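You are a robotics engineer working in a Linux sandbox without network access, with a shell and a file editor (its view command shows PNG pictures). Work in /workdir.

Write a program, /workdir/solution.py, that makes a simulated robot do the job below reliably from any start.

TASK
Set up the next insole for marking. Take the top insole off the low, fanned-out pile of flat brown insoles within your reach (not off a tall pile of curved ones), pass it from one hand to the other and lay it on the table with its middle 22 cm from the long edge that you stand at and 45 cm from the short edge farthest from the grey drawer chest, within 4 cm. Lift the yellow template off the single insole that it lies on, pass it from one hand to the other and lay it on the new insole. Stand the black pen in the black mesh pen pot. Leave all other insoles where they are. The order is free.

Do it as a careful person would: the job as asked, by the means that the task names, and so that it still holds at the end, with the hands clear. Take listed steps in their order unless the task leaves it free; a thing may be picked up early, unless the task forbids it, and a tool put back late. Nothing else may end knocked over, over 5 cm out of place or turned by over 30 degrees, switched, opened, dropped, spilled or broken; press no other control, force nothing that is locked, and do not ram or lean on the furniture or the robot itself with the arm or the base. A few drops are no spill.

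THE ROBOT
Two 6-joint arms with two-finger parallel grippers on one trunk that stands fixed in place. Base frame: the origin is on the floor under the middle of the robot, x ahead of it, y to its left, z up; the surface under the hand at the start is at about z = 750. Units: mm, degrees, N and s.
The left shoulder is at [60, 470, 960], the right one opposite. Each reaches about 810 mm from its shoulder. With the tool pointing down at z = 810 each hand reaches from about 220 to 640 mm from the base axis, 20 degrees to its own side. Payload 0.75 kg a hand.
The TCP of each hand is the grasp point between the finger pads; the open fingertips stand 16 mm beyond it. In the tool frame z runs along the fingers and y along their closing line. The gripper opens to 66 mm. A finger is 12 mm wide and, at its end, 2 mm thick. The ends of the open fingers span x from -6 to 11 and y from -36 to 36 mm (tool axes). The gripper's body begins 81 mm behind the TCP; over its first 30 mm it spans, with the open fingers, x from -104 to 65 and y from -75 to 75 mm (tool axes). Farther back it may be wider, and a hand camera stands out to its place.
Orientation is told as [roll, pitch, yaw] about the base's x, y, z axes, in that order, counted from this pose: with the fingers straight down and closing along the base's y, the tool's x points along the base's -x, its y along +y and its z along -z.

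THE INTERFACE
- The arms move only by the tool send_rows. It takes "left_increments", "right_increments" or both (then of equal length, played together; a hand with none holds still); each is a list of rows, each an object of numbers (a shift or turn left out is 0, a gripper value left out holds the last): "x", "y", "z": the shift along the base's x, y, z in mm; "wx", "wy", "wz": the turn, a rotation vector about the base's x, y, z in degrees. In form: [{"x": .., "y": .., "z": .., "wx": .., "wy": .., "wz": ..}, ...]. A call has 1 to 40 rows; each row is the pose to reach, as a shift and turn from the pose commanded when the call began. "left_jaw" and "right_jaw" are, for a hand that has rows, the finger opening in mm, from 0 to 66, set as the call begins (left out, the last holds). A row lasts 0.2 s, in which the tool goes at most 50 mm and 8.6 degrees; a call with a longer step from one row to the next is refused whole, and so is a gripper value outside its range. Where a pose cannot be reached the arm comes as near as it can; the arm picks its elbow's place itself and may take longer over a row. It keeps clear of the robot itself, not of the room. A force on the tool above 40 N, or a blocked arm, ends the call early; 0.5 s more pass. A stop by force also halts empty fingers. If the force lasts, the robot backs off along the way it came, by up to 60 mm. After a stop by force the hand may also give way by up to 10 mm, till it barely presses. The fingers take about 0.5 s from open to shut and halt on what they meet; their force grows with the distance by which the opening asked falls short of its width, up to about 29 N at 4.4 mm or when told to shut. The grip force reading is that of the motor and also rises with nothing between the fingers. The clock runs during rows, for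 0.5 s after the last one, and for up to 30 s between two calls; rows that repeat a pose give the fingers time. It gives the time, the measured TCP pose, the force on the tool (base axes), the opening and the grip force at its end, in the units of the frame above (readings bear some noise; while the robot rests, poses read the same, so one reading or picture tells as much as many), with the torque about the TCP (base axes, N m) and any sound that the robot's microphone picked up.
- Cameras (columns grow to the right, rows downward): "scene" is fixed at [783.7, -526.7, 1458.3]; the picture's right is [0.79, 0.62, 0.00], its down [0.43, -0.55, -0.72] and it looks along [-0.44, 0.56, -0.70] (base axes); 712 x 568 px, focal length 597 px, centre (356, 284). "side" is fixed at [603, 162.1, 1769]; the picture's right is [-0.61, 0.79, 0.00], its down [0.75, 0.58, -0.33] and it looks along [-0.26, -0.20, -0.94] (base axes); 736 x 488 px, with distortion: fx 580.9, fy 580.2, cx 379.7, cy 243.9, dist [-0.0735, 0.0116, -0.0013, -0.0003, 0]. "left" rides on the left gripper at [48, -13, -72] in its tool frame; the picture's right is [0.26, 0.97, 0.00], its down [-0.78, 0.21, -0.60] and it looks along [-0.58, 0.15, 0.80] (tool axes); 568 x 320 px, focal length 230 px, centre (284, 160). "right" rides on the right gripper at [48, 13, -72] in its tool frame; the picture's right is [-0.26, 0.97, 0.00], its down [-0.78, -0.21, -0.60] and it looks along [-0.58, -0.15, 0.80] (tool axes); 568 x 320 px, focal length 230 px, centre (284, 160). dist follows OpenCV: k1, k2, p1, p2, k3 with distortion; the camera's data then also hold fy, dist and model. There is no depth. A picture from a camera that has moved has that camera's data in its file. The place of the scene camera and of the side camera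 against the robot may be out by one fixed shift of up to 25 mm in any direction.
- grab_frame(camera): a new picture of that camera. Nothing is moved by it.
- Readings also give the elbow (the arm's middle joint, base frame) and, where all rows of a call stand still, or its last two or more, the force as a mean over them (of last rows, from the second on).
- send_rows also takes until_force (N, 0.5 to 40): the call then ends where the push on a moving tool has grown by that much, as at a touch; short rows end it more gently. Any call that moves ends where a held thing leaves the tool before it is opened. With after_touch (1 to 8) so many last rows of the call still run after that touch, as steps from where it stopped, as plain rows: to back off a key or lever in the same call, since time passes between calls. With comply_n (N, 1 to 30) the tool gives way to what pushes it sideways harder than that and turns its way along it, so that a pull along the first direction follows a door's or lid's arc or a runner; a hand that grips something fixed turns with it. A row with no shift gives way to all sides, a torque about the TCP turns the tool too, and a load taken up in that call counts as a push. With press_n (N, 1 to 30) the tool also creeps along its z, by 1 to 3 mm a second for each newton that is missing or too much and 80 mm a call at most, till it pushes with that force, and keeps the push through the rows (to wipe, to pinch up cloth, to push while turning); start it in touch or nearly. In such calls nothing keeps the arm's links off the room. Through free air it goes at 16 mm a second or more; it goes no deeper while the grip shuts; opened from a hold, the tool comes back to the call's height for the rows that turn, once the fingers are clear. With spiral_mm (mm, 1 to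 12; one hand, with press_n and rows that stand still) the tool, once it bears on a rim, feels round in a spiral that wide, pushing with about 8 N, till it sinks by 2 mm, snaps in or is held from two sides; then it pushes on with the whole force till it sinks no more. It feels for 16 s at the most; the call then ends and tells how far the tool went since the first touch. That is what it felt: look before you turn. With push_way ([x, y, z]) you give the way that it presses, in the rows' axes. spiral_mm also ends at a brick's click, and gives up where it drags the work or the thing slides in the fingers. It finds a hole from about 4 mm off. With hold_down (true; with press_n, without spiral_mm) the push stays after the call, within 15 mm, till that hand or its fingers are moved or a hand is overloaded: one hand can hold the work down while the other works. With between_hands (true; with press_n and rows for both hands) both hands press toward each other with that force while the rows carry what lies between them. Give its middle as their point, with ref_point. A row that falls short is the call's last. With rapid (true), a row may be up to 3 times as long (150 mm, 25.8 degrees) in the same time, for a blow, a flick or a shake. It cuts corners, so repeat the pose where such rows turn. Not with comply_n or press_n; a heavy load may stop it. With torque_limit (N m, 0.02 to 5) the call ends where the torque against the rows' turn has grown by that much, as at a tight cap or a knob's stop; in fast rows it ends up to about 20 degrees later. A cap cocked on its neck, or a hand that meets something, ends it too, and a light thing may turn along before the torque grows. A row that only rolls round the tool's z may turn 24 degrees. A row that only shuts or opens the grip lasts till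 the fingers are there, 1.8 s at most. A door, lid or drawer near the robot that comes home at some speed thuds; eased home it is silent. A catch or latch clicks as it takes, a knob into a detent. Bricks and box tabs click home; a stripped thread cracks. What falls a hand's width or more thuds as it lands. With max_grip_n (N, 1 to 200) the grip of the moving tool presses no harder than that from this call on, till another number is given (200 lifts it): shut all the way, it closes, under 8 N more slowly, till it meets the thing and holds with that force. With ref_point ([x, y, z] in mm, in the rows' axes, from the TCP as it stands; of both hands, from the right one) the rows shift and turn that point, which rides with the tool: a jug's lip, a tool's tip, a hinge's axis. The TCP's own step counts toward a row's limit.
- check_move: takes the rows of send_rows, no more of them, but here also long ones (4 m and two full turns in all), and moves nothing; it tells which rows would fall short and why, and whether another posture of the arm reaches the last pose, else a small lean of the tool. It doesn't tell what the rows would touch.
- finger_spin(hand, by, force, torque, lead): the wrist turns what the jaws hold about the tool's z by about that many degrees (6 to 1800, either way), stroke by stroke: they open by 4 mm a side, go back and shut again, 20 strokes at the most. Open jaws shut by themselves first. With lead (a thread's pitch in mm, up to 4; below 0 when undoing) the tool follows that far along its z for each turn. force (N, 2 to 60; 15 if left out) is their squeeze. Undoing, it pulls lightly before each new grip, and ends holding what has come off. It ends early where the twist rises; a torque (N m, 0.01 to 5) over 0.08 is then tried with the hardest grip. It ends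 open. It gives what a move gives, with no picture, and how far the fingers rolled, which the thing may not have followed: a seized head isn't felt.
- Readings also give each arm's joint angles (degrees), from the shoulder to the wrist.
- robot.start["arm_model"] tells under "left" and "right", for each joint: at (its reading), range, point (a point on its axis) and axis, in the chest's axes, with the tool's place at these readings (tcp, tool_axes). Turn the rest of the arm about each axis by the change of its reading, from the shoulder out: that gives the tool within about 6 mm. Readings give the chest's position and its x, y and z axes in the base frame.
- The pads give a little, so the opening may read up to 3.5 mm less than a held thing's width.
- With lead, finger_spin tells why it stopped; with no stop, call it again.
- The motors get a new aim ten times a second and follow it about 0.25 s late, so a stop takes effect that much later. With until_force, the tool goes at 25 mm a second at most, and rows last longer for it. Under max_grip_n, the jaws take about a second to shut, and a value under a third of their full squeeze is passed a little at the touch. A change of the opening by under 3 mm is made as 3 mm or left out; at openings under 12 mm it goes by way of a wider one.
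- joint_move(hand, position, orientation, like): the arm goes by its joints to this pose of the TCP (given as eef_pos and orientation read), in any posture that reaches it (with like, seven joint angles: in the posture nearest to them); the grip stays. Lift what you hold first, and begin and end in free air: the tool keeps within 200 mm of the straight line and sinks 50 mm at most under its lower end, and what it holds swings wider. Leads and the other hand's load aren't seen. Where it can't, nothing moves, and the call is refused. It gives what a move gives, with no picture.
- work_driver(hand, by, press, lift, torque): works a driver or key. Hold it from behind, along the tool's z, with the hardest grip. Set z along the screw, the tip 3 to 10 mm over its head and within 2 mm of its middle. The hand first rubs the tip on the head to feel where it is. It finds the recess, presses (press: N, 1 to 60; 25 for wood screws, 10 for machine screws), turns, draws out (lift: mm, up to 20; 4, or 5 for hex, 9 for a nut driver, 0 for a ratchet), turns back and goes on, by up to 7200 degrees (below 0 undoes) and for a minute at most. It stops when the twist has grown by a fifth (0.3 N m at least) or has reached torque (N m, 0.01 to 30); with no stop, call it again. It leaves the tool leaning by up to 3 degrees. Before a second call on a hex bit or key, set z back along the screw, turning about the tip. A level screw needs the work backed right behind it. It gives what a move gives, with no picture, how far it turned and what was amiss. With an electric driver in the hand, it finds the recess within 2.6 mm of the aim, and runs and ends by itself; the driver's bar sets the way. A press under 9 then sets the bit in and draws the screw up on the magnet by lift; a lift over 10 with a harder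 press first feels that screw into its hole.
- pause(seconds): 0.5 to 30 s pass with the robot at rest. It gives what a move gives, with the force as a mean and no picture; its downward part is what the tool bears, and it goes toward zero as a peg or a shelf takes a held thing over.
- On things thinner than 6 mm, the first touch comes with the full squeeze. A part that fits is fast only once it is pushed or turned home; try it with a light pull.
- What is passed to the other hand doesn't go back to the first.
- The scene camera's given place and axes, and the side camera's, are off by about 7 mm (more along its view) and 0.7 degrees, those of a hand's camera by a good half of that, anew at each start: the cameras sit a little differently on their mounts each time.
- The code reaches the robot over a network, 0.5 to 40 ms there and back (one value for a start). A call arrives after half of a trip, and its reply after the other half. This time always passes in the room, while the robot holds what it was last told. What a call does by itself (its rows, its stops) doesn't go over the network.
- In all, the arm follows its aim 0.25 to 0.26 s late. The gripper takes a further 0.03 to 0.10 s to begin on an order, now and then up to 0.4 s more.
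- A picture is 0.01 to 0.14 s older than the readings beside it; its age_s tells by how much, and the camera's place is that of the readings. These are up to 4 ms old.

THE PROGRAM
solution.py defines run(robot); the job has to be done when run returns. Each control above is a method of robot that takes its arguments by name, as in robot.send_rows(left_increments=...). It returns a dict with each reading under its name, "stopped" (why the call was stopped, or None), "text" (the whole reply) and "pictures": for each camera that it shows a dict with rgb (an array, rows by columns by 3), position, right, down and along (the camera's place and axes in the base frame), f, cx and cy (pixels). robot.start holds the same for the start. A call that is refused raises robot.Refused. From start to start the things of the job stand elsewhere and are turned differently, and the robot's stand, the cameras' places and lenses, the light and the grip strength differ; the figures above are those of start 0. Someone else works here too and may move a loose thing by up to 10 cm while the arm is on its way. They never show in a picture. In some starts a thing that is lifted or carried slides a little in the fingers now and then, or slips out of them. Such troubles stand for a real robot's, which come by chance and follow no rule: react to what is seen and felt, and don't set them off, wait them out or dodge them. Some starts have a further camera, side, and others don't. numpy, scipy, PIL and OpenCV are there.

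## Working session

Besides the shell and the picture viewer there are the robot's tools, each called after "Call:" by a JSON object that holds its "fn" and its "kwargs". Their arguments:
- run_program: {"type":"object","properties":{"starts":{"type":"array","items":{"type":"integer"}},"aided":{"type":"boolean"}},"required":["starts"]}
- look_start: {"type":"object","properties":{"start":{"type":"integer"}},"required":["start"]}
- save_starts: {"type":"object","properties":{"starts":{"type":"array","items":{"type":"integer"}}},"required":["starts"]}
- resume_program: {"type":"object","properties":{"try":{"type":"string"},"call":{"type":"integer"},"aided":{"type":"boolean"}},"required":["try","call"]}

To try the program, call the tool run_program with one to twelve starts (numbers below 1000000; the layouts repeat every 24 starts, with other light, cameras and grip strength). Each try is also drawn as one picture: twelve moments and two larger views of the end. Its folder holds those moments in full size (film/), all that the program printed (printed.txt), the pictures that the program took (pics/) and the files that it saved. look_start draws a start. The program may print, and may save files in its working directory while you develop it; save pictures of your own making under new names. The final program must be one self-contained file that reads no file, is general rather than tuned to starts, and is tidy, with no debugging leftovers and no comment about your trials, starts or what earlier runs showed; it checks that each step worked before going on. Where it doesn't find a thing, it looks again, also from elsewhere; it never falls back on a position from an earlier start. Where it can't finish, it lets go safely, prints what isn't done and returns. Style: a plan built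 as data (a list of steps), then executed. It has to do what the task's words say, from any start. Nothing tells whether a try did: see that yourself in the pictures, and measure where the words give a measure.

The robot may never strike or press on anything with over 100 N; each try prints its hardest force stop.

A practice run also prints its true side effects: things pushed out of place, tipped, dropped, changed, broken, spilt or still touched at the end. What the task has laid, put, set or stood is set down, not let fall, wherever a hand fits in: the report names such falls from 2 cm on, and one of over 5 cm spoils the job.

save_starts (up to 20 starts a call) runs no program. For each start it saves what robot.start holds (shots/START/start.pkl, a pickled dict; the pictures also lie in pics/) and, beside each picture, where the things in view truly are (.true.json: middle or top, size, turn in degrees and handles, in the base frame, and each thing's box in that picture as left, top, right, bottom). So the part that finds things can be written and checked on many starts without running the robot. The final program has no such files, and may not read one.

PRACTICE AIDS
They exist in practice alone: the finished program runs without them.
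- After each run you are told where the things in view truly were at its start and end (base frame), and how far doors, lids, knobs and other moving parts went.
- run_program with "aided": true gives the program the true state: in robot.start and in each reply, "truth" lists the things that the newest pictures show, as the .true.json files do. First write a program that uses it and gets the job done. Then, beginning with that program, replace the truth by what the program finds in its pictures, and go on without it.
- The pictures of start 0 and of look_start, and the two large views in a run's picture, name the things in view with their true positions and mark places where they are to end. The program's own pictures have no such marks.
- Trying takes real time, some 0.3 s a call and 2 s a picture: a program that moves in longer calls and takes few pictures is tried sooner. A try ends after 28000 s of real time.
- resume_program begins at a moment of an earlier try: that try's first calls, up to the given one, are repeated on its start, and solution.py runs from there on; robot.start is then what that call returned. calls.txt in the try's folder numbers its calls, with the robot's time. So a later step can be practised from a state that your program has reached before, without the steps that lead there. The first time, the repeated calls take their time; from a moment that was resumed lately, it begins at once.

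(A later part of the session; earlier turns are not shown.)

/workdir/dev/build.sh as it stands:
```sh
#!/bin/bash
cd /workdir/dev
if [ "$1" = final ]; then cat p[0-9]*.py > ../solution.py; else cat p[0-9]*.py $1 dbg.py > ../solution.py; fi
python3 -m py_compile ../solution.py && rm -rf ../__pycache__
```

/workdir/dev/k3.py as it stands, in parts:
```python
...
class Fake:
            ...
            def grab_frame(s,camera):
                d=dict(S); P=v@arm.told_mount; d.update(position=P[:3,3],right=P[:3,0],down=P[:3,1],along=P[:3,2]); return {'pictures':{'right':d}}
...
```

View /workdir/runs/047_start4811/film.png

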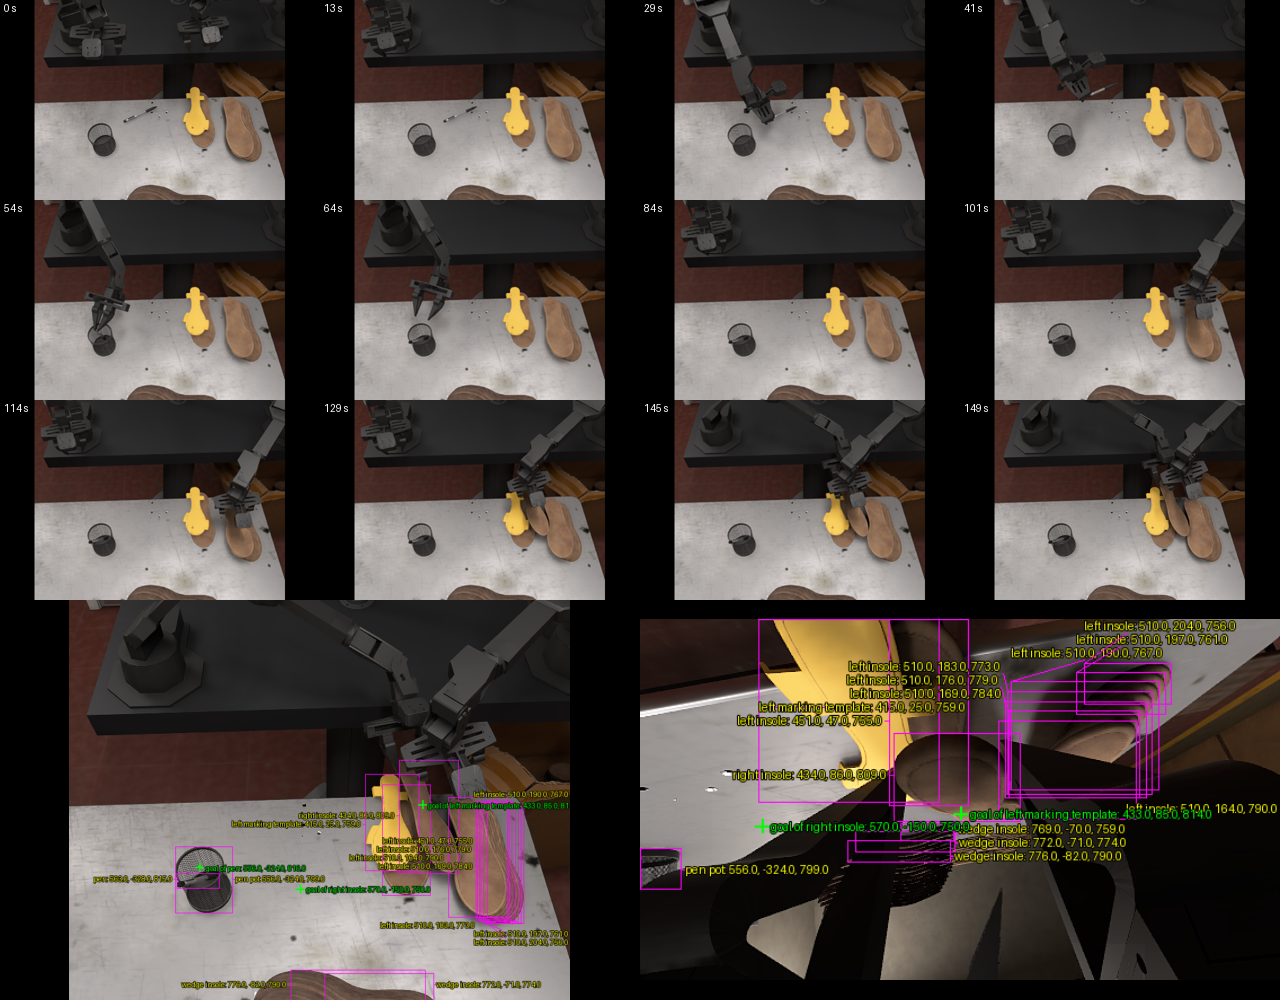

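Call:
{"fn": "resume_program", "kwargs": {"try": "046_start4813", "call": 103, "aided": true}}

```text
start 4813: the program ran to its end; ended at 162 s after 3 calls; force stops 0; side effects: none; picture: runs/048_start4813/film.png
truly, at the start (base frame, mm): right insole middle [410.0, 261.0, 796.0], turned 0.0 degrees; table marking spot top [500.0, -20.0, 750.0], turned -90.0 degrees; left marking template middle [315.0, 125.0, 759.0], turned -5.0 degrees; pen middle [324.0, -92.0, 755.0], turned -63.0 degrees; pen pot middle [490.0, -174.0, 799.0], turned -145.0 degrees; left insole middle [351.0, 147.0, 755.0], turned -3.0 degrees; left insole middle [410.0, 264.0, 790.0], turned 0.0 degrees; left insole middle [410.0, 269.0, 784.0], turned 0.0 degrees; left insole middle [410.0, 276.0, 778.0], turned 0.0 degrees; left insole middle [410.0, 283.0, 773.0], turned 0.0 degrees; left insole middle [410.0, 290.0, 767.0], turned 0.0 degrees; left insole middle [410.0, 297.0, 761.0], turned 0.0 degrees; left insole middle [410.0, 304.0, 756.0], turned 0.0 degrees
truly, at the end (base frame, mm): right insole middle [487.0, 11.0, 756.0], turned 0.0 degrees; table marking spot top [500.0, -20.0, 750.0], turned -90.0 degrees; left marking template middle [315.0, 125.0, 759.0], turned -5.0 degrees; pen middle [498.0, -174.0, 816.0], turned -11.0 degrees; pen pot middle [490.0, -174.0, 799.0], turned -145.0 degrees; left insole middle [351.0, 147.0, 755.0], turned -3.0 degrees; left insole middle [410.0, 264.0, 790.0], turned 0.0 degrees; left insole middle [410.0, 269.0, 784.0], turned 0.0 degrees; left insole middle [410.0, 276.0, 779.0], turned 0.0 degrees; left insole middle [410.0, 283.0, 773.0], turned 0.0 degrees; left insole middle [410.0, 290.0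, 767.0], turned 0.0 degrees; left insole middle [410.0, 297.0, 761.0], turned 0.0 degrees; left insole middle [410.0, 304.0, 756.0], turned 0.0 degrees; wedge insole middle [676.0, 18.0, 790.0], turned -100.0 degrees; wedge insole middle [672.0, 29.0, 774.0], turned -98.0 degrees; wedge insole middle [687.0, 12.0, 812.0], turned -102.0 degrees
t: 162.3
left_eef_pos: [319.3, 400.6, 1011.7]
left_orientation: [-1.9, 0.0, -12.6]
left_force: [6.4, -2.3, -1.3]
left_mean force: [5.97, -1.77, -0.66]
left_torque: [0.02, -0.07, -0.01]
left_opening: 66.1
left_grasp_force: 0.1
left_joint angles: [13.7, -16.3, 0.0, 116.5, 1.9, 79.8, 0.7]
left_elbow: [33.9, 476.0, 1265.1]
right_eef_pos: [329.7, -70.0, 869.5]
right_orientation: [-1.0, -44.8, 2.9]
right_force: [-0.4, -2.0, -9.3]
right_mean force: [-0.02, -1.86, -9.02]
right_torque: [0.26, -0.01, 0.35]
right_opening: 65.5
right_grasp_force: 0.1
right_joint angles: [72.0, 26.2, 0.0, 103.6, -59.3, 50.6, 109.3]
right_elbow: [117.0, -293.2, 1202.9]
right joints allow a turn about the tool's z of: [60.0, -280.0]
chest position: [-0.1, 0.0, 959.9]
chest axes: [[1.0, 0.0, 0.0], [0.0, 1.0, 0.0], [0.0, 0.0, 1.0]]
scene [('right insole', [487.0, 11.0, 756.0], 0.0, 0), ('pen pot', [490.0, -174.0, 799.0], -145.0, 0)]
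left [('right insole', [487.0, 11.0, 756.0], 0.0, 0), ('pen pot', [490.0, -174.0, 799.0], -145.0, 0)]
right [('right insole', [487.0, 11.0, 756.0], 0.0, 0), ('pen pot', [490.0, -174.0, 799.0], -145.0, 0)]
```

```bash
cd /workdir/dev && cat > ../solution.py <<'EOF'
def run(robot):
    print([l for l in robot.start["text"].split("\n") if l.startswith(("t:", "right_eef", "right_or", "right_op", "right_force"))])
    o = robot.grab_frame(camera="right")
    print([(t["name"], t.get("centre"), t.get("yaw"), t.get("tilt")) for t in o["truth"] if t["name"] in ("right insole",)])
EOF
```

```text
(no output)
```

Call:
{"fn": "resume_program", "kwargs": {"try": "046_start4813", "call": 101, "aided": true}}

```text
start 4813: the program ran to its end; ended at 158 s after 1 calls; force stops 0; side effects: none; picture: runs/049_start4813/film.png
truly, at the start (base frame, mm): right insole middle [410.0, 261.0, 796.0], turned 0.0 degrees; table marking spot top [500.0, -20.0, 750.0], turned -90.0 degrees; left marking template middle [315.0, 125.0, 759.0], turned -5.0 degrees; pen middle [324.0, -92.0, 755.0], turned -63.0 degrees; pen pot middle [490.0, -174.0, 799.0], turned -145.0 degrees; left insole middle [351.0, 147.0, 755.0], turned -3.0 degrees; left insole middle [410.0, 264.0, 790.0], turned 0.0 degrees; left insole middle [410.0, 269.0, 784.0], turned 0.0 degrees; left insole middle [410.0, 276.0, 778.0], turned 0.0 degrees; left insole middle [410.0, 283.0, 773.0], turned 0.0 degrees; left insole middle [410.0, 290.0, 767.0], turned 0.0 degrees; left insole middle [410.0, 297.0, 761.0], turned 0.0 degrees; left insole middle [410.0, 304.0, 756.0], turned 0.0 degrees
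truly, at the end (base frame, mm): right insole middle [465.0, -47.0, 756.0], turned 7.0 degrees; table marking spot top [500.0, -20.0, 750.0], turned -90.0 degrees; left marking template middle [315.0, 125.0, 759.0], turned -5.0 degrees; pen middle [498.0, -174.0, 816.0], turned -11.0 degrees; pen pot middle [490.0, -174.0, 799.0], turned -145.0 degrees; left insole middle [351.0, 147.0, 755.0], turned -3.0 degrees; left insole middle [410.0, 264.0, 790.0], turned 0.0 degrees; left insole middle [410.0, 269.0, 784.0], turned 0.0 degrees; left insole middle [410.0, 276.0, 779.0], turned 0.0 degrees; left insole middle [410.0, 283.0, 773.0], turned 0.0 degrees; left insole middle [410.0, 290.0, 767.0], turned 0.0 degrees; left insole middle [410.0, 297.0, 761.0], turned 0.0 degrees; left insole middle [410.0, 304.0, 756.0], turned 0.0 degrees; paper slip middle [675.0, -110.0, 751.0], its own corners [[638.0, -85.0, 750.0], [638.0, -135.0, 750.0], [712.0, -135.0, 750.0], [712.0, -85.0, 750.0]], 100% lying open; wedge insole middle [669.0, 30.0, 759.0], turned -97.0 degrees; wedge insole middle [672.0, 29.0, 774.0], turned -98.0 degrees
['t: 158.1', 'right_eef_pos: [366.6, -74.1, 765.6]', 'right_orientation: [-1.6, -45.0, 2.8]', 'right_force: [-2.4, -5.6, -3.0]', 'right_opening: 65.5']
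[('right insole', [465.0, -47.0, 756.0], 7.0, 0)]
```

Call:
{"fn": "resume_program", "kwargs": {"try": "046_start4813", "call": 102, "aided": true}}

```text
start 4813: the program ran to its end; ended at 161 s after 1 calls; force stops 0; side effects: none; picture: runs/050_start4813/film.png
truly, at the start (base frame, mm): right insole middle [410.0, 261.0, 796.0], turned 0.0 degrees; table marking spot top [500.0, -20.0, 750.0], turned -90.0 degrees; left marking template middle [315.0, 125.0, 759.0], turned -5.0 degrees; pen middle [324.0, -92.0, 755.0], turned -63.0 degrees; pen pot middle [490.0, -174.0, 799.0], turned -145.0 degrees; left insole middle [351.0, 147.0, 755.0], turned -3.0 degrees; left insole middle [410.0, 264.0, 790.0], turned 0.0 degrees; left insole middle [410.0, 269.0, 784.0], turned 0.0 degrees; left insole middle [410.0, 276.0, 778.0], turned 0.0 degrees; left insole middle [410.0, 283.0, 773.0], turned 0.0 degrees; left insole middle [410.0, 290.0, 767.0], turned 0.0 degrees; left insole middle [410.0, 297.0, 761.0], turned 0.0 degrees; left insole middle [410.0, 304.0, 756.0], turned 0.0 degrees
truly, at the end (base frame, mm): right insole middle [466.0, -46.0, 756.0], turned 7.0 degrees; table marking spot top [500.0, -20.0, 750.0], turned -90.0 degrees; left marking template middle [315.0, 125.0, 759.0], turned -5.0 degrees; pen middle [498.0, -174.0, 816.0], turned -11.0 degrees; pen pot middle [490.0, -174.0, 799.0], turned -145.0 degrees; left insole middle [351.0, 147.0, 755.0], turned -3.0 degrees; left insole middle [410.0, 264.0, 790.0], turned 0.0 degrees; left insole middle [410.0, 269.0, 784.0], turned 0.0 degrees; left insole middle [410.0, 276.0, 779.0], turned 0.0 degrees; left insole middle [410.0, 283.0, 773.0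], turned 0.0 degrees; left insole middle [410.0, 290.0, 767.0], turned 0.0 degrees; left insole middle [410.0, 297.0, 761.0], turned 0.0 degrees; left insole middle [410.0, 304.0, 756.0], turned 0.0 degrees; wedge insole middle [669.0, 30.0, 759.0], turned -97.0 degrees; wedge insole middle [672.0, 29.0, 774.0], turned -98.0 degrees; wedge insole middle [676.0, 18.0, 790.0], turned -100.0 degrees
['t: 160.6', 'right_eef_pos: [331.1, -73.6, 800.5]', 'right_orientation: [-1.7, -45.2, 2.8]', 'right_force: [3.1, 7.2, -9.3]', 'right_opening: 65.5']
[('right insole', [466.0, -46.0, 756.0], 7.0, 0)]
```

```bash
cd /workdir/dev && ./build.sh final && cmp final_046.py ../solution.py && echo same
```

```text
same
```

Call:
{"fn": "run_program", "kwargs": {"starts": [4800,4802,4804,4806,4808,4810,4812,4814,4816,4818,4820,4822]}}

```text
start 4800: the program ran to its end; ended at 239 s after 163 calls; force stops 0; side effects: none; picture: runs/051_start4800/film.png
truly, at the start (base frame, mm): right insole middle [410.0, 261.0, 796.0], turned 0.0 degrees; table marking spot top [500.0, -20.0, 750.0], turned -90.0 degrees; left marking template middle [315.0, 125.0, 759.0], turned -5.0 degrees; pen middle [324.0, -92.0, 755.0], turned -63.0 degrees; pen pot middle [584.0, -209.0, 799.0], turned -66.0 degrees; left insole middle [351.0, 147.0, 755.0], turned -3.0 degrees; left insole middle [410.0, 264.0, 790.0], turned 0.0 degrees; left insole middle [410.0, 269.0, 784.0], turned 0.0 degrees; left insole middle [410.0, 276.0, 778.0], turned 0.0 degrees; left insole middle [410.0, 283.0, 773.0], turned 0.0 degrees; left insole middle [410.0, 290.0, 767.0], turned 0.0 degrees; left insole middle [410.0, 297.0, 761.0], turned 0.0 degrees; left insole middle [410.0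, 304.0, 756.0], turned 0.0 degrees; paper slip middle [675.0, -110.0, 751.0], its own corners [[638.0, -85.0, 750.0], [638.0, -135.0, 750.0], [712.0, -135.0, 750.0], [712.0, -85.0, 750.0]], 100% lying open; wedge insole middle [700.0, 9.0, 835.0], turned -103.0 degrees; wedge insole middle [709.0, 3.0, 842.0], turned -103.0 degrees
truly, at the end (base frame, mm): right insole middle [476.0, -48.0, 756.0], turned 13.0 degrees; table marking spot top [500.0, -20.0, 750.0], turned -90.0 degrees; left marking template middle [480.0, -44.0, 760.0], turned 11.0 degrees; pen middle [591.0, -207.0, 816.0], turned 10.0 degrees; pen pot middle [584.0, -209.0, 799.0], turned -66.0 degrees; left insole middle [351.0, 144.0, 755.0], turned -2.0 degrees; left insole middle [411.0, 263.0, 790.0], turned 0.0 degrees; left insole middle [410.0, 269.0, 784.0], turned 0.0 degrees; left insole middle [410.0, 276.0, 779.0], turned 0.0 degrees; left insole middle [410.0, 283.0, 773.0], turned 0.0 degrees; left insole middle [410.0, 290.0, 767.0], turned 0.0 degrees; left insole middle [410.0, 297.0, 761.0], turned 0.0 degrees; left insole middle [410.0, 304.0, 756.0], turned 0.0 degrees; wedge insole middle [687.0, 12.0, 812.0], turned -102.0 degrees; wedge insole middle [676.0, 18.0, 790.0], turned -100.0 degrees; wedge insole middle [683.0, 19.0, 797.0], turned -101.0 degrees
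All done.

start 4802: the program ran to its end; ended at 235 s after 160 calls; force stops 0; side effects: none; picture: runs/051_start4802/film.png
truly, at the start (base frame, mm): right insole middle [410.0, 261.0, 796.0], turned 0.0 degrees; table marking spot top [500.0, -20.0, 750.0], turned -90.0 degrees; left marking template middle [315.0, 125.0, 759.0], turned -5.0 degrees; pen middle [324.0, -92.0, 755.0], turned -63.0 degrees; pen pot middle [554.0, -214.0, 799.0], turned -69.0 degrees; left insole middle [351.0, 147.0, 755.0], turned -3.0 degrees; left insole middle [410.0, 264.0, 790.0], turned 0.0 degrees; left insole middle [410.0, 269.0, 784.0], turned 0.0 degrees; left insole middle [410.0, 276.0, 778.0], turned 0.0 degrees; left insole middle [410.0, 283.0, 773.0], turned 0.0 degrees; left insole middle [410.0, 290.0, 767.0], turned 0.0 degrees; left insole middle [410.0, 297.0, 761.0], turned 0.0 degrees; left insole middle [410.0, 304.0, 756.0], turned 0.0 degrees; wedge insole middle [687.0, 12.0, 812.0], turned -102.0 degrees; wedge insole middle [700.0, 9.0, 835.0], turned -103.0 degrees; wedge insole middle [676.0, 18.0, 790.0], turned -100.0 degrees
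truly, at the end (base frame, mm): right insole middle [462.0, -51.0, 756.0], turned 10.0 degrees; table marking spot top [500.0, -20.0, 750.0], turned -90.0 degrees; left marking template middle [469.0, -47.0, 761.0], turned 9.0 degrees; pen middle [561.0, -212.0, 816.0], turned 1.0 degrees; pen pot middle [554.0, -214.0, 799.0], turned -69.0 degrees; left insole middle [351.0, 141.0, 755.0], turned -1.0 degrees; left insole middle [410.0, 264.0, 790.0], turned 0.0 degrees; left insole middle [410.0, 269.0, 784.0], turned 0.0 degrees; left insole middle [410.0, 276.0, 779.0], turned 0.0 degrees; left insole middle [410.0, 283.0, 773.0], turned 0.0 degrees; left insole middle [410.0, 290.0, 767.0], turned 0.0 degrees; left insole middle [410.0, 297.0, 761.0], turned 0.0 degrees; left insole middle [410.0, 304.0, 756.0], turned 0.0 degrees; wedge insole middle [676.0, 18.0, 790.0], turned -100.0 degrees; wedge insole middle [687.0, 12.0, 812.0], turned -102.0 degrees; wedge insole middle [683.0, 19.0, 797.0], turned -101.0 degrees
All done.

start 4804: the program ran to its end; ended at 241 s after 161 calls; force stops 0; side effects: none; picture: runs/051_start4804/film.png
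truly, at the start (base frame, mm): right insole middle [510.0, 311.0, 796.0], turned 0.0 degrees; table marking spot top [600.0, 30.0, 750.0], turned -90.0 degrees; left marking template middle [415.0, 175.0, 759.0], turned -5.0 degrees; pen middle [424.0, -42.0, 755.0], turned -63.0 degrees; pen pot middle [622.0, -220.0, 799.0], turned 66.0 degrees; left insole middle [451.0, 197.0, 755.0], turned -3.0 degrees; left insole middle [510.0, 314.0, 790.0], turned 0.0 degrees
truly, at the end (base frame, mm): right insole middle [575.0, -11.0, 756.0], turned 12.0 degrees; table marking spot top [600.0, 30.0, 750.0], turned -90.0 degrees; left marking template middle [579.0, -4.0, 760.0], turned 10.0 degrees; pen middle [630.0, -219.0, 815.0], turned 2.0 degrees; pen pot middle [622.0, -220.0, 799.0], turned 66.0 degrees; left insole middle [451.0, 189.0, 755.0], turned -2.0 degrees; left insole middle [510.0, 315.0, 790.0], turned 0.0 degrees; left insole middle [510.0, 319.0, 784.0], turned 0.0 degrees; left insole middle [510.0, 326.0, 779.0], turned 0.0 degrees; left insole middle [510.0, 333.0, 773.0], turned 0.0 degrees; left insole middle [510.0, 340.0, 767.0], turned 0.0 degrees; left insole middle [510.0, 347.0, 761.0], turned 0.0 degrees; left insole middle [510.0, 354.0, 756.0], turned 0.0 degrees; paper slip middle [775.0, -60.0, 751.0], its own corners [[738.0, -35.0, 750.0], [738.0, -85.0, 750.0], [812.0, -85.0, 750.0], [812.0, -35.0, 750.0]], 100% lying open; wedge insole middle [776.0, 68.0, 790.0], turned -100.0 degrees; wedge insole middle [787.0, 62.0, 812.0], turned -102.0 degrees
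All done.

start 4806: the program ran to its end; ended at 237 s after 162 calls; force stops 0; side effects: none; picture: runs/051_start4806/film.png
truly, at the start (base frame, mm): right insole middle [460.0, 261.0, 796.0], turned 0.0 degrees; table marking spot top [550.0, -20.0, 750.0], turned -90.0 degrees; left marking template middle [365.0, 125.0, 759.0], turned -5.0 degrees; pen middle [374.0, -92.0, 755.0], turned -63.0 degrees; pen pot middle [566.0, -165.0, 799.0], turned -8.0 degrees; left insole middle [401.0, 147.0, 755.0], turned -3.0 degrees; left insole middle [460.0, 264.0, 790.0], turned 0.0 degrees; left insole middle [460.0, 269.0, 784.0], turned 0.0 degrees; left insole middle [460.0, 276.0, 778.0], turned 0.0 degrees; left insole middle [460.0, 283.0, 773.0], turned 0.0 degrees; left insole middle [460.0, 290.0, 767.0], turned 0.0 degrees; left insole middle [460.0, 297.0, 761.0], turned 0.0 degrees; left insole middle [460.0, 304.0, 756.0], turned 0.0 degrees
truly, at the end (base frame, mm): right insole middle [530.0, -46.0, 756.0], turned 9.0 degrees; table marking spot top [550.0, -20.0, 750.0], turned -90.0 degrees; left marking template middle [534.0, -43.0, 760.0], turned 9.0 degrees; pen middle [574.0, -168.0, 816.0], turned -2.0 degrees; pen pot middle [566.0, -165.0, 799.0], turned -8.0 degrees; left insole middle [401.0, 140.0, 755.0], turned -1.0 degrees; left insole middle [460.0, 264.0, 790.0], turned 0.0 degrees; left insole middle [460.0, 269.0, 784.0], turned 0.0 degrees; left insole middle [460.0, 276.0, 779.0], turned 0.0 degrees; left insole middle [460.0, 283.0, 773.0], turned 0.0 degrees; left insole middle [460.0, 290.0, 767.0], turned 0.0 degrees; left insole middle [460.0, 297.0, 761.0], turned 0.0 degrees; left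 insole middle [460.0, 304.0, 756.0], turned 0.0 degrees; wedge insole middle [726.0, 18.0, 790.0], turned -100.0 degrees; wedge insole middle [737.0, 12.0, 812.0], turned -102.0 degrees; wedge insole middle [733.0, 19.0, 797.0], turned -101.0 degrees
All done.

start 4808: the program ran to its end; ended at 244 s after 161 calls; force stops 0; side effects: none; picture: runs/051_start4808/film.png
truly, at the start (base frame, mm): right insole middle [410.0, 211.0, 796.0], turned 0.0 degrees; table marking spot top [500.0, -70.0, 750.0], turned -90.0 degrees; left marking template middle [315.0, 75.0, 759.0], turned -5.0 degrees; pen middle [324.0, -142.0, 755.0], turned -63.0 degrees; pen pot middle [590.0, -311.0, 799.0], turned 10.0 degrees; left insole middle [351.0, 97.0, 755.0], turned -3.0 degrees; left insole middle [410.0, 214.0, 790.0], turned 0.0 degrees; left insole middle [410.0, 219.0, 784.0], turned 0.0 degrees; left insole middle [410.0, 226.0, 778.0], turned 0.0 degrees; left insole middle [410.0, 233.0, 773.0], turned 0.0 degrees; left insole middle [410.0, 240.0, 767.0], turned 0.0 degrees; left insole middle [410.0, 247.0, 761.0], turned 0.0 degrees; left insole middle [410.0, 254.0, 756.0], turned 0.0 degrees; wedge insole middle [687.0, -38.0, 812.0], turned -102.0 degrees; wedge insole middle [700.0, -41.0, 835.0], turned -103.0 degrees; wedge insole middle [694.0, -36.0, 820.0], turned -101.0 degrees
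truly, at the end (base frame, mm): right insole middle [472.0, -114.0, 756.0], turned 13.0 degrees; table marking spot top [500.0, -70.0, 750.0], turned -90.0 degrees; left marking template middle [479.0, -108.0, 761.0], turned 11.0 degrees; pen middle [598.0, -313.0, 816.0], turned -25.0 degrees; pen pot middle [590.0, -311.0, 799.0], turned 10.0 degrees; left insole middle [351.0, 89.0, 755.0], turned -4.0 degrees; left insole middle [410.0, 215.0, 790.0], turned 0.0 degrees; left insole middle [410.0, 219.0, 784.0], turned 0.0 degrees; left insole middle [410.0, 226.0, 779.0], turned 0.0 degrees; left insole middle [410.0, 233.0, 773.0], turned 0.0 degrees; left insole middle [410.0, 240.0, 767.0], turned 0.0 degrees; left insole middle [410.0, 247.0, 761.0], turned 0.0 degrees; left insole middle [410.0, 254.0, 756.0], turned 0.0 degrees; wedge insole middle [687.0, -38.0, 812.0], turned -102.0 degrees; wedge insole middle [676.0, -32.0, 790.0], turned -100.0 degrees; wedge insole middle [683.0, -31.0, 797.0], turned -101.0 degrees
All done.

start 4810: the program ran to its end; ended at 237 s after 164 calls; force stops 0; side effects: none; picture: runs/051_start4810/film.png
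truly, at the start (base frame, mm): right insole middle [460.0, 211.0, 796.0], turned 0.0 degrees; table marking spot top [550.0, -70.0, 750.0], turned -90.0 degrees; left marking template middle [365.0, 75.0, 759.0], turned -5.0 degrees; pen middle [374.0, -142.0, 755.0], turned -63.0 degrees; pen pot middle [454.0, -283.0, 799.0], turned -150.0 degrees; left insole middle [401.0, 97.0, 755.0], turned -3.0 degrees; left insole middle [460.0, 214.0, 790.0], turned 0.0 degrees; left insole middle [460.0, 219.0, 784.0], turned 0.0 degrees; left insole middle [460.0, 226.0, 778.0], turned 0.0 degrees; left insole middle [460.0, 233.0, 773.0], turned 0.0 degrees; left insole middle [460.0, 240.0, 767.0], turned 0.0 degrees; left insole middle [460.0, 247.0, 761.0], turned 0.0 degrees; left insole middle [460.0, 254.0, 756.0], turned 0.0 degrees
truly, at the end (base frame, mm): right insole middle [520.0, -101.0, 756.0], turned 10.0 degrees; table marking spot top [550.0, -70.0, 750.0], turned -90.0 degrees; left marking template middle [522.0, -95.0, 760.0], turned 10.0 degrees; pen middle [461.0, -287.0, 816.0], turned -10.0 degrees; pen pot middle [454.0, -283.0, 799.0], turned -150.0 degrees; left insole middle [400.0, 92.0, 755.0], turned -1.0 degrees; left insole middle [460.0, 214.0, 790.0], turned 0.0 degrees; wedge insole middle [726.0, -32.0, 790.0], turned -100.0 degrees; wedge insole middle [737.0, -38.0, 812.0], turned -102.0 degrees; left insole middle [460.0, 219.0, 784.0], turned 0.0 degrees; left insole middle [460.0, 226.0, 779.0], turned 0.0 degrees; left insole middle [460.0, 233.0, 773.0], turned 0.0 degrees; left insole middle [460.0, 240.0, 767.0], turned 0.0 degrees; wedge insole middle [733.0, -31.0, 797.0], turned -101.0 degrees; left insole middle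 [460.0, 247.0, 761.0], turned 0.0 degrees; wedge insole middle [750.0, -41.0, 835.0], turned -103.0 degrees
All done.

start 4812: the program ran to its end; ended at 246 s after 166 calls; force stops 0; side effects: none; picture: runs/051_start4812/film.png
truly, at the start (base frame, mm): right insole middle [510.0, 211.0, 796.0], turned 0.0 degrees; table marking spot top [600.0, -70.0, 750.0], turned -90.0 degrees; left marking template middle [415.0, 75.0, 759.0], turned -5.0 degrees; pen middle [424.0, -142.0, 755.0], turned -63.0 degrees; pen pot middle [680.0, -278.0, 799.0], turned 41.0 degrees
truly, at the end (base frame, mm): right insole middle [556.0, -112.0, 756.0], turned 11.0 degrees; table marking spot top [600.0, -70.0, 750.0], turned -90.0 degrees; left marking template middle [559.0, -108.0, 760.0], turned 10.0 degrees; pen middle [687.0, -282.0, 815.0], turned -15.0 degrees; pen pot middle [680.0, -278.0, 799.0], turned 41.0 degrees; left insole middle [449.0, 91.0, 755.0], turned 1.0 degrees; left insole middle [510.0, 215.0, 790.0], turned -1.0 degrees; wedge insole middle [776.0, -32.0, 790.0], turned -100.0 degrees; left insole middle [510.0, 219.0, 784.0], turned 0.0 degrees; left insole middle [510.0, 226.0, 779.0], turned 0.0 degrees; left insole middle [510.0, 233.0, 773.0], turned 0.0 degrees; wedge insole middle [787.0, -38.0, 812.0], turned -102.0 degrees; left insole middle [510.0, 240.0, 767.0], turned 0.0 degrees; left insole middle [510.0, 247.0, 761.0], turned 0.0 degrees; paper slip middle [775.0, -160.0, 751.0], its own corners [[738.0, -135.0, 750.0], [738.0, -185.0, 750.0], [812.0, -185.0, 750.0], [812.0, -135.0, 750.0]], 100% lying open; left insole middle [510.0, 254.0, 756.0], turned 0.0 degrees
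All done.

start 4814: the program ran to its end; ended at 250 s after 168 calls; force stops 0; side effects: none; picture: runs/051_start4814/film.png
truly, at the start (base frame, mm): right insole middle [560.0, 261.0, 796.0], turned 0.0 degrees; table marking spot top [650.0, -20.0, 750.0], turned -90.0 degrees; left marking template middle [465.0, 125.0, 759.0], turned -5.0 degrees; pen middle [474.0, -92.0, 755.0], turned -63.0 degrees; pen pot middle [597.0, -224.0, 799.0], turned -122.0 degrees
truly, at the end (base frame, mm): right insole middle [620.0, -45.0, 756.0], turned 10.0 degrees; table marking spot top [650.0, -20.0, 750.0], turned -90.0 degrees; left marking template middle [623.0, -41.0, 760.0], turned 9.0 degrees; pen middle [604.0, -225.0, 816.0], turned -8.0 degrees; pen pot middle [597.0, -224.0, 799.0], turned -122.0 degrees; left insole middle [501.0, 139.0, 755.0], turned -2.0 degrees; left insole middle [560.0, 265.0, 790.0], turned 0.0 degrees; wedge insole middle [826.0, 18.0, 790.0], turned -100.0 degrees; left insole middle [560.0, 269.0, 784.0], turned 0.0 degrees; left insole middle [560.0, 276.0, 779.0], turned 0.0 degrees; wedge insole middle [837.0, 12.0, 812.0], turned -102.0 degrees; left insole middle [560.0, 283.0, 773.0], turned 0.0 degrees; paper slip middle [825.0, -110.0, 751.0], its own corners [[788.0, -85.0, 750.0], [788.0, -135.0, 750.0], [862.0, -135.0, 750.0], [862.0, -85.0, 750.0]], 100% lying open; wedge insole middle [833.0, 19.0, 797.0], turned -101.0 degrees; left insole middle [560.0, 290.0, 767.0], turned 0.0 degrees; wedge insole middle [822.0, 29.0, 774.0], turned -98.0 degrees
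All done.

start 4816: the program ran to its end; ended at 242 s after 164 calls; force stops 0; side effects: none; picture: runs/051_start4816/film.png
truly, at the start (base frame, mm): right insole middle [460.0, 261.0, 796.0], turned 0.0 degrees; table marking spot top [550.0, -20.0, 750.0], turned -90.0 degrees; left marking template middle [365.0, 125.0, 759.0], turned -5.0 degrees; pen middle [374.0, -92.0, 755.0], turned -63.0 degrees; pen pot middle [537.0, -261.0, 799.0], turned 174.0 degrees; left insole middle [401.0, 147.0, 755.0], turned -3.0 degrees; left insole middle [460.0, 264.0, 790.0], turned 0.0 degrees; left insole middle [460.0, 269.0, 784.0], turned 0.0 degrees; left insole middle [460.0, 276.0, 778.0], turned 0.0 degrees; left insole middle [460.0, 283.0, 773.0], turned 0.0 degrees; left insole middle [460.0, 290.0, 767.0], turned 0.0 degrees; left insole middle [460.0, 297.0, 761.0], turned 0.0 degrees; left insole middle [460.0, 304.0, 756.0], turned 0.0 degrees
truly, at the end (base frame, mm): right insole middle [518.0, -33.0, 756.0], turned 10.0 degrees; table marking spot top [550.0, -20.0, 750.0], turned -90.0 degrees; left marking template middle [524.0, -31.0, 761.0], turned 10.0 degrees; pen middle [542.0, -267.0, 815.0], turned -41.0 degrees; pen pot middle [537.0, -261.0, 799.0], turned 174.0 degrees; left insole middle [401.0, 141.0, 755.0], turned -1.0 degrees; left insole middle [460.0, 264.0, 790.0], turned 0.0 degrees; left insole middle [460.0, 269.0, 784.0], turned 0.0 degrees; left insole middle [460.0, 276.0, 779.0], turned 0.0 degrees; left insole middle [460.0, 283.0, 773.0], turned 0.0 degrees; left insole middle [460.0, 290.0, 767.0], turned 0.0 degrees; left insole middle [460.0, 297.0, 761.0], turned 0.0 degrees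; left insole middle [460.0, 304.0, 756.0], turned 0.0 degrees; wedge insole middle [726.0, 18.0, 790.0], turned -100.0 degrees; wedge insole middle [737.0, 12.0, 812.0], turned -102.0 degrees; wedge insole middle [733.0, 19.0, 797.0], turned -101.0 degrees
All done.

start 4818: the program ran to its end; ended at 249 s after 165 calls; force stops 0; side effects: none; picture: runs/051_start4818/film.png
truly, at the start (base frame, mm): right insole middle [560.0, 261.0, 796.0], turned 0.0 degrees; table marking spot top [650.0, -20.0, 750.0], turned -90.0 degrees; left marking template middle [465.0, 125.0, 759.0], turned -5.0 degrees; pen middle [474.0, -92.0, 755.0], turned -63.0 degrees; pen pot middle [752.0, -224.0, 799.0], turned 128.0 degrees
truly, at the end (base frame, mm): right insole middle [618.0, -48.0, 756.0], turned 11.0 degrees; table marking spot top [650.0, -20.0, 750.0], turned -90.0 degrees; left marking template middle [621.0, -46.0, 760.0], turned 9.0 degrees; pen middle [759.0, -229.0, 816.0], turned -17.0 degrees; pen pot middle [752.0, -224.0, 799.0], turned 128.0 degrees; left insole middle [501.0, 141.0, 755.0], turned 0.0 degrees; left insole middle [560.0, 265.0, 790.0], turned -1.0 degrees; left insole middle [560.0, 269.0, 784.0], turned 0.0 degrees; left insole middle [560.0, 276.0, 779.0], turned 0.0 degrees; left insole middle [560.0, 283.0, 773.0], turned 0.0 degrees; wedge insole middle [826.0, 18.0, 790.0], turned -100.0 degrees; left insole middle [560.0, 290.0, 767.0], turned 0.0 degrees; wedge insole middle [837.0, 12.0, 812.0], turned -102.0 degrees; left insole middle [560.0, 297.0, 761.0], turned 0.0 degrees; paper slip middle [825.0, -110.0, 751.0], its own corners [[788.0, -85.0, 750.0], [788.0, -135.0, 750.0], [862.0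, -135.0, 750.0], [862.0, -85.0, 750.0]], 100% lying open; wedge insole middle [833.0, 19.0, 797.0], turned -101.0 degrees
All done.

start 4820: the program ran to its end; ended at 256 s after 173 calls; force stops 0; side effects: none; picture: runs/051_start4820/film.png
truly, at the start (base frame, mm): right insole middle [410.0, 211.0, 796.0], turned 0.0 degrees; table marking spot top [500.0, -70.0, 750.0], turned -90.0 degrees; left marking template middle [315.0, 75.0, 759.0], turned -5.0 degrees; pen middle [324.0, -142.0, 755.0], turned -63.0 degrees; pen pot middle [445.0, -288.0, 799.0], turned -123.0 degrees; left insole middle [351.0, 97.0, 755.0], turned -3.0 degrees; left insole middle [410.0, 214.0, 790.0], turned 0.0 degrees; left insole middle [410.0, 219.0, 784.0], turned 0.0 degrees; left insole middle [410.0, 226.0, 778.0], turned 0.0 degrees; left insole middle [410.0, 233.0, 773.0], turned 0.0 degrees; left insole middle [410.0, 240.0, 767.0], turned 0.0 degrees; left insole middle [410.0, 247.0, 761.0], turned 0.0 degrees; left insole middle [410.0, 254.0, 756.0], turned 0.0 degrees; wedge insole middle [700.0, -41.0, 835.0], turned -103.0 degrees; wedge insole middle [687.0, -38.0, 812.0], turned -102.0 degrees; wedge insole middle [694.0, -36.0, 820.0], turned -101.0 degrees
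truly, at the end (base frame, mm): right insole middle [469.0, -103.0, 756.0], turned 8.0 degrees; table marking spot top [500.0, -70.0, 750.0], turned -90.0 degrees; left marking template middle [472.0, -97.0, 760.0], turned 7.0 degrees; pen middle [368.0, -322.0, 825.0], turned -82.0 degrees; pen pot middle [360.0, -301.0, 799.0], turned -123.0 degrees; left insole middle [351.0, 90.0, 755.0], turned -2.0 degrees; left insole middle [410.0, 215.0, 790.0], turned 0.0 degrees; left insole middle [410.0, 219.0, 784.0], turned 0.0 degrees; left insole middle [410.0, 226.0, 779.0], turned 0.0 degrees; left insole middle [410.0, 233.0, 773.0], turned 0.0 degrees; left insole middle [410.0, 240.0, 767.0], turned 0.0 degrees; left insole middle [410.0, 247.0, 761.0], turned 0.0 degrees; left insole middle [410.0, 254.0, 756.0], turned 0.0 degrees; wedge insole middle [676.0, -32.0, 790.0], turned -100.0 degrees; wedge insole middle [687.0, -38.0, 812.0], turned -102.0 degrees; wedge insole middle [683.0, -31.0, 797.0], turned -101.0 degrees
Trying to stand the pen in the pot: the pen pot is not where it was
All done.

start 4822: the program ran to its end; ended at 238 s after 165 calls; force stops 0; side effects: none; picture: runs/051_start4822/film.png
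truly, at the start (base frame, mm): right insole middle [410.0, 261.0, 796.0], turned 0.0 degrees; table marking spot top [500.0, -20.0, 750.0], turned -90.0 degrees; left marking template middle [315.0, 125.0, 759.0], turned -5.0 degrees; pen middle [324.0, -92.0, 755.0], turned -63.0 degrees; pen pot middle [538.0, -237.0, 799.0], turned -45.0 degrees; left insole middle [351.0, 147.0, 755.0], turned -3.0 degrees; left insole middle [410.0, 264.0, 790.0], turned 0.0 degrees; left insole middle [410.0, 269.0, 784.0], turned 0.0 degrees; left insole middle [410.0, 276.0, 778.0], turned 0.0 degrees; left insole middle [410.0, 283.0, 773.0], turned 0.0 degrees; left insole middle [410.0, 290.0, 767.0], turned 0.0 degrees; left insole middle [410.0, 297.0, 761.0], turned 0.0 degrees; left insole middle [410.0, 304.0, 756.0], turned 0.0 degrees
truly, at the end (base frame, mm): right insole middle [470.0, -46.0, 756.0], turned 12.0 degrees; table marking spot top [500.0, -20.0, 750.0], turned -90.0 degrees; left marking template middle [474.0, -46.0, 762.0], turned 10.0 degrees; pen middle [545.0, -236.0, 816.0], turned -9.0 degrees; pen pot middle [538.0, -237.0, 799.0], turned -45.0 degrees; left insole middle [351.0, 140.0, 755.0], turned 0.0 degrees; left insole middle [410.0, 264.0, 790.0], turned 0.0 degrees; left insole middle [410.0, 269.0, 784.0], turned 0.0 degrees; left insole middle [410.0, 276.0, 779.0], turned 0.0 degrees; left insole middle [410.0, 283.0, 773.0], turned 0.0 degrees; left insole middle [410.0, 290.0, 767.0], turned 0.0 degrees; left insole middle [410.0, 297.0, 761.0], turned 0.0 degrees; left insole middle [410.0, 304.0, 756.0], turned 0.0 degrees; wedge insole middle [676.0, 18.0, 790.0], turned -100.0 degrees; wedge insole middle [687.0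, 12.0, 812.0], turned -102.0 degrees; wedge insole middle [683.0, 19.0, 797.0], turned -101.0 degrees
All done.
```

View /workdir/runs/051_start4820/film.png

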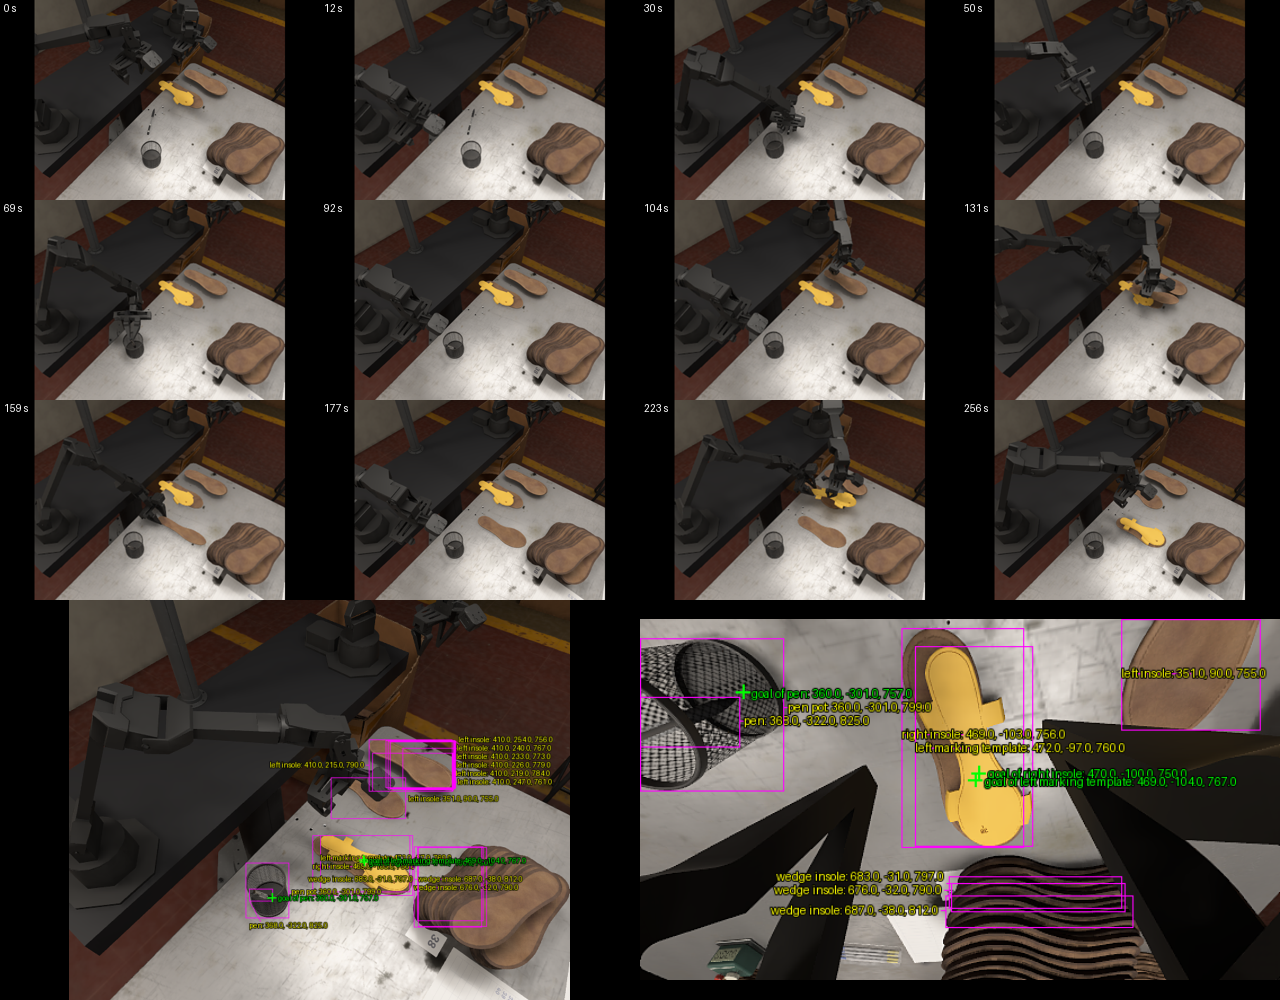

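```bash
cd /workdir && cmp solution.py dev/final_046.py && cmp solution.py runs/051_start4822/solution.py && echo "delivered file = tested file"; cat runs/046_*/printed.txt runs/051_*/printed.txt | cut -c1-110 | sort | uniq -c; grep -nE "^import|^from|open\(|#" solution.py | cut -c1-130
```

```text
delivered file = tested file
     24 All done.
      1 Trying to lay the insole on the marking place: the left arm was stopped: stopped in row 6 (left hand): the for
      1 Trying to stand the pen in the pot: the pen pot is not where it was
9:import contextlib
10:import copy
11:import itertools
12:from collections import Counter, namedtuple
13:from dataclasses import dataclass
15:import cv2
16:import numpy as np
17:from scipy import ndimage
18:from scipy.interpolate import CubicSpline
19:from scipy.spatial.transform import Rotation
22:# ---------------------------------------------------------------- poses
104:# ---------------------------------------------------------------- pictures
260:# ---------------------------------------------------------------- flat things, found by their outline
452:# ---------------------------------------------------------------- the arms
526:        # The joints' readings are out by a skew, which mostly turns the tool and hardly shifts it where it works.
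675:# ---------------------------------------------------------------- the job
713:# Where the fingertips go in a piece's frame, how deep they may and how deep they must get, and the hand's leans.
722:    heights: tuple              # at which it may lie, the likeliest first
723:    reach: float                # from the shoulder, within which it is looked for
724:    view: np.ndarray            # the tool's pose, in its frame, for a good look
725:    enough: float               # the share of its outline that proves it found
726:    plumb: float = ANY          # how nearly level it lies
727:    width: float = 0.0          # where the fingers take it
728:    forces: tuple = (200, 200)  # the most that they may press it with: picking it up, and taking it over
729:    held: tuple = ()            # the least and the most that the fingers open when they have it
730:    pinches: tuple = ()         # how it is picked up before it has changed hands, and after
731:    heel: tuple = ()            # where it is taken from the other hand
736:    mishaps: int = 0            # since it was last gripped
780:    # ------------------------------------------------------------ choosing ways
822:    # ------------------------------------------------------------ finding things
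923:    # ------------------------------------------------------------ holding things
989:    # ------------------------------------------------------------ the pen
1065:    # ------------------------------------------------------------ the insole and the template
1153:            # Squeezed, it seems to hang lower on its left than it does; the hand is not to copy that.
1212:    # ------------------------------------------------------------ after trouble
1260:# ---------------------------------------------------------------- the plan
```

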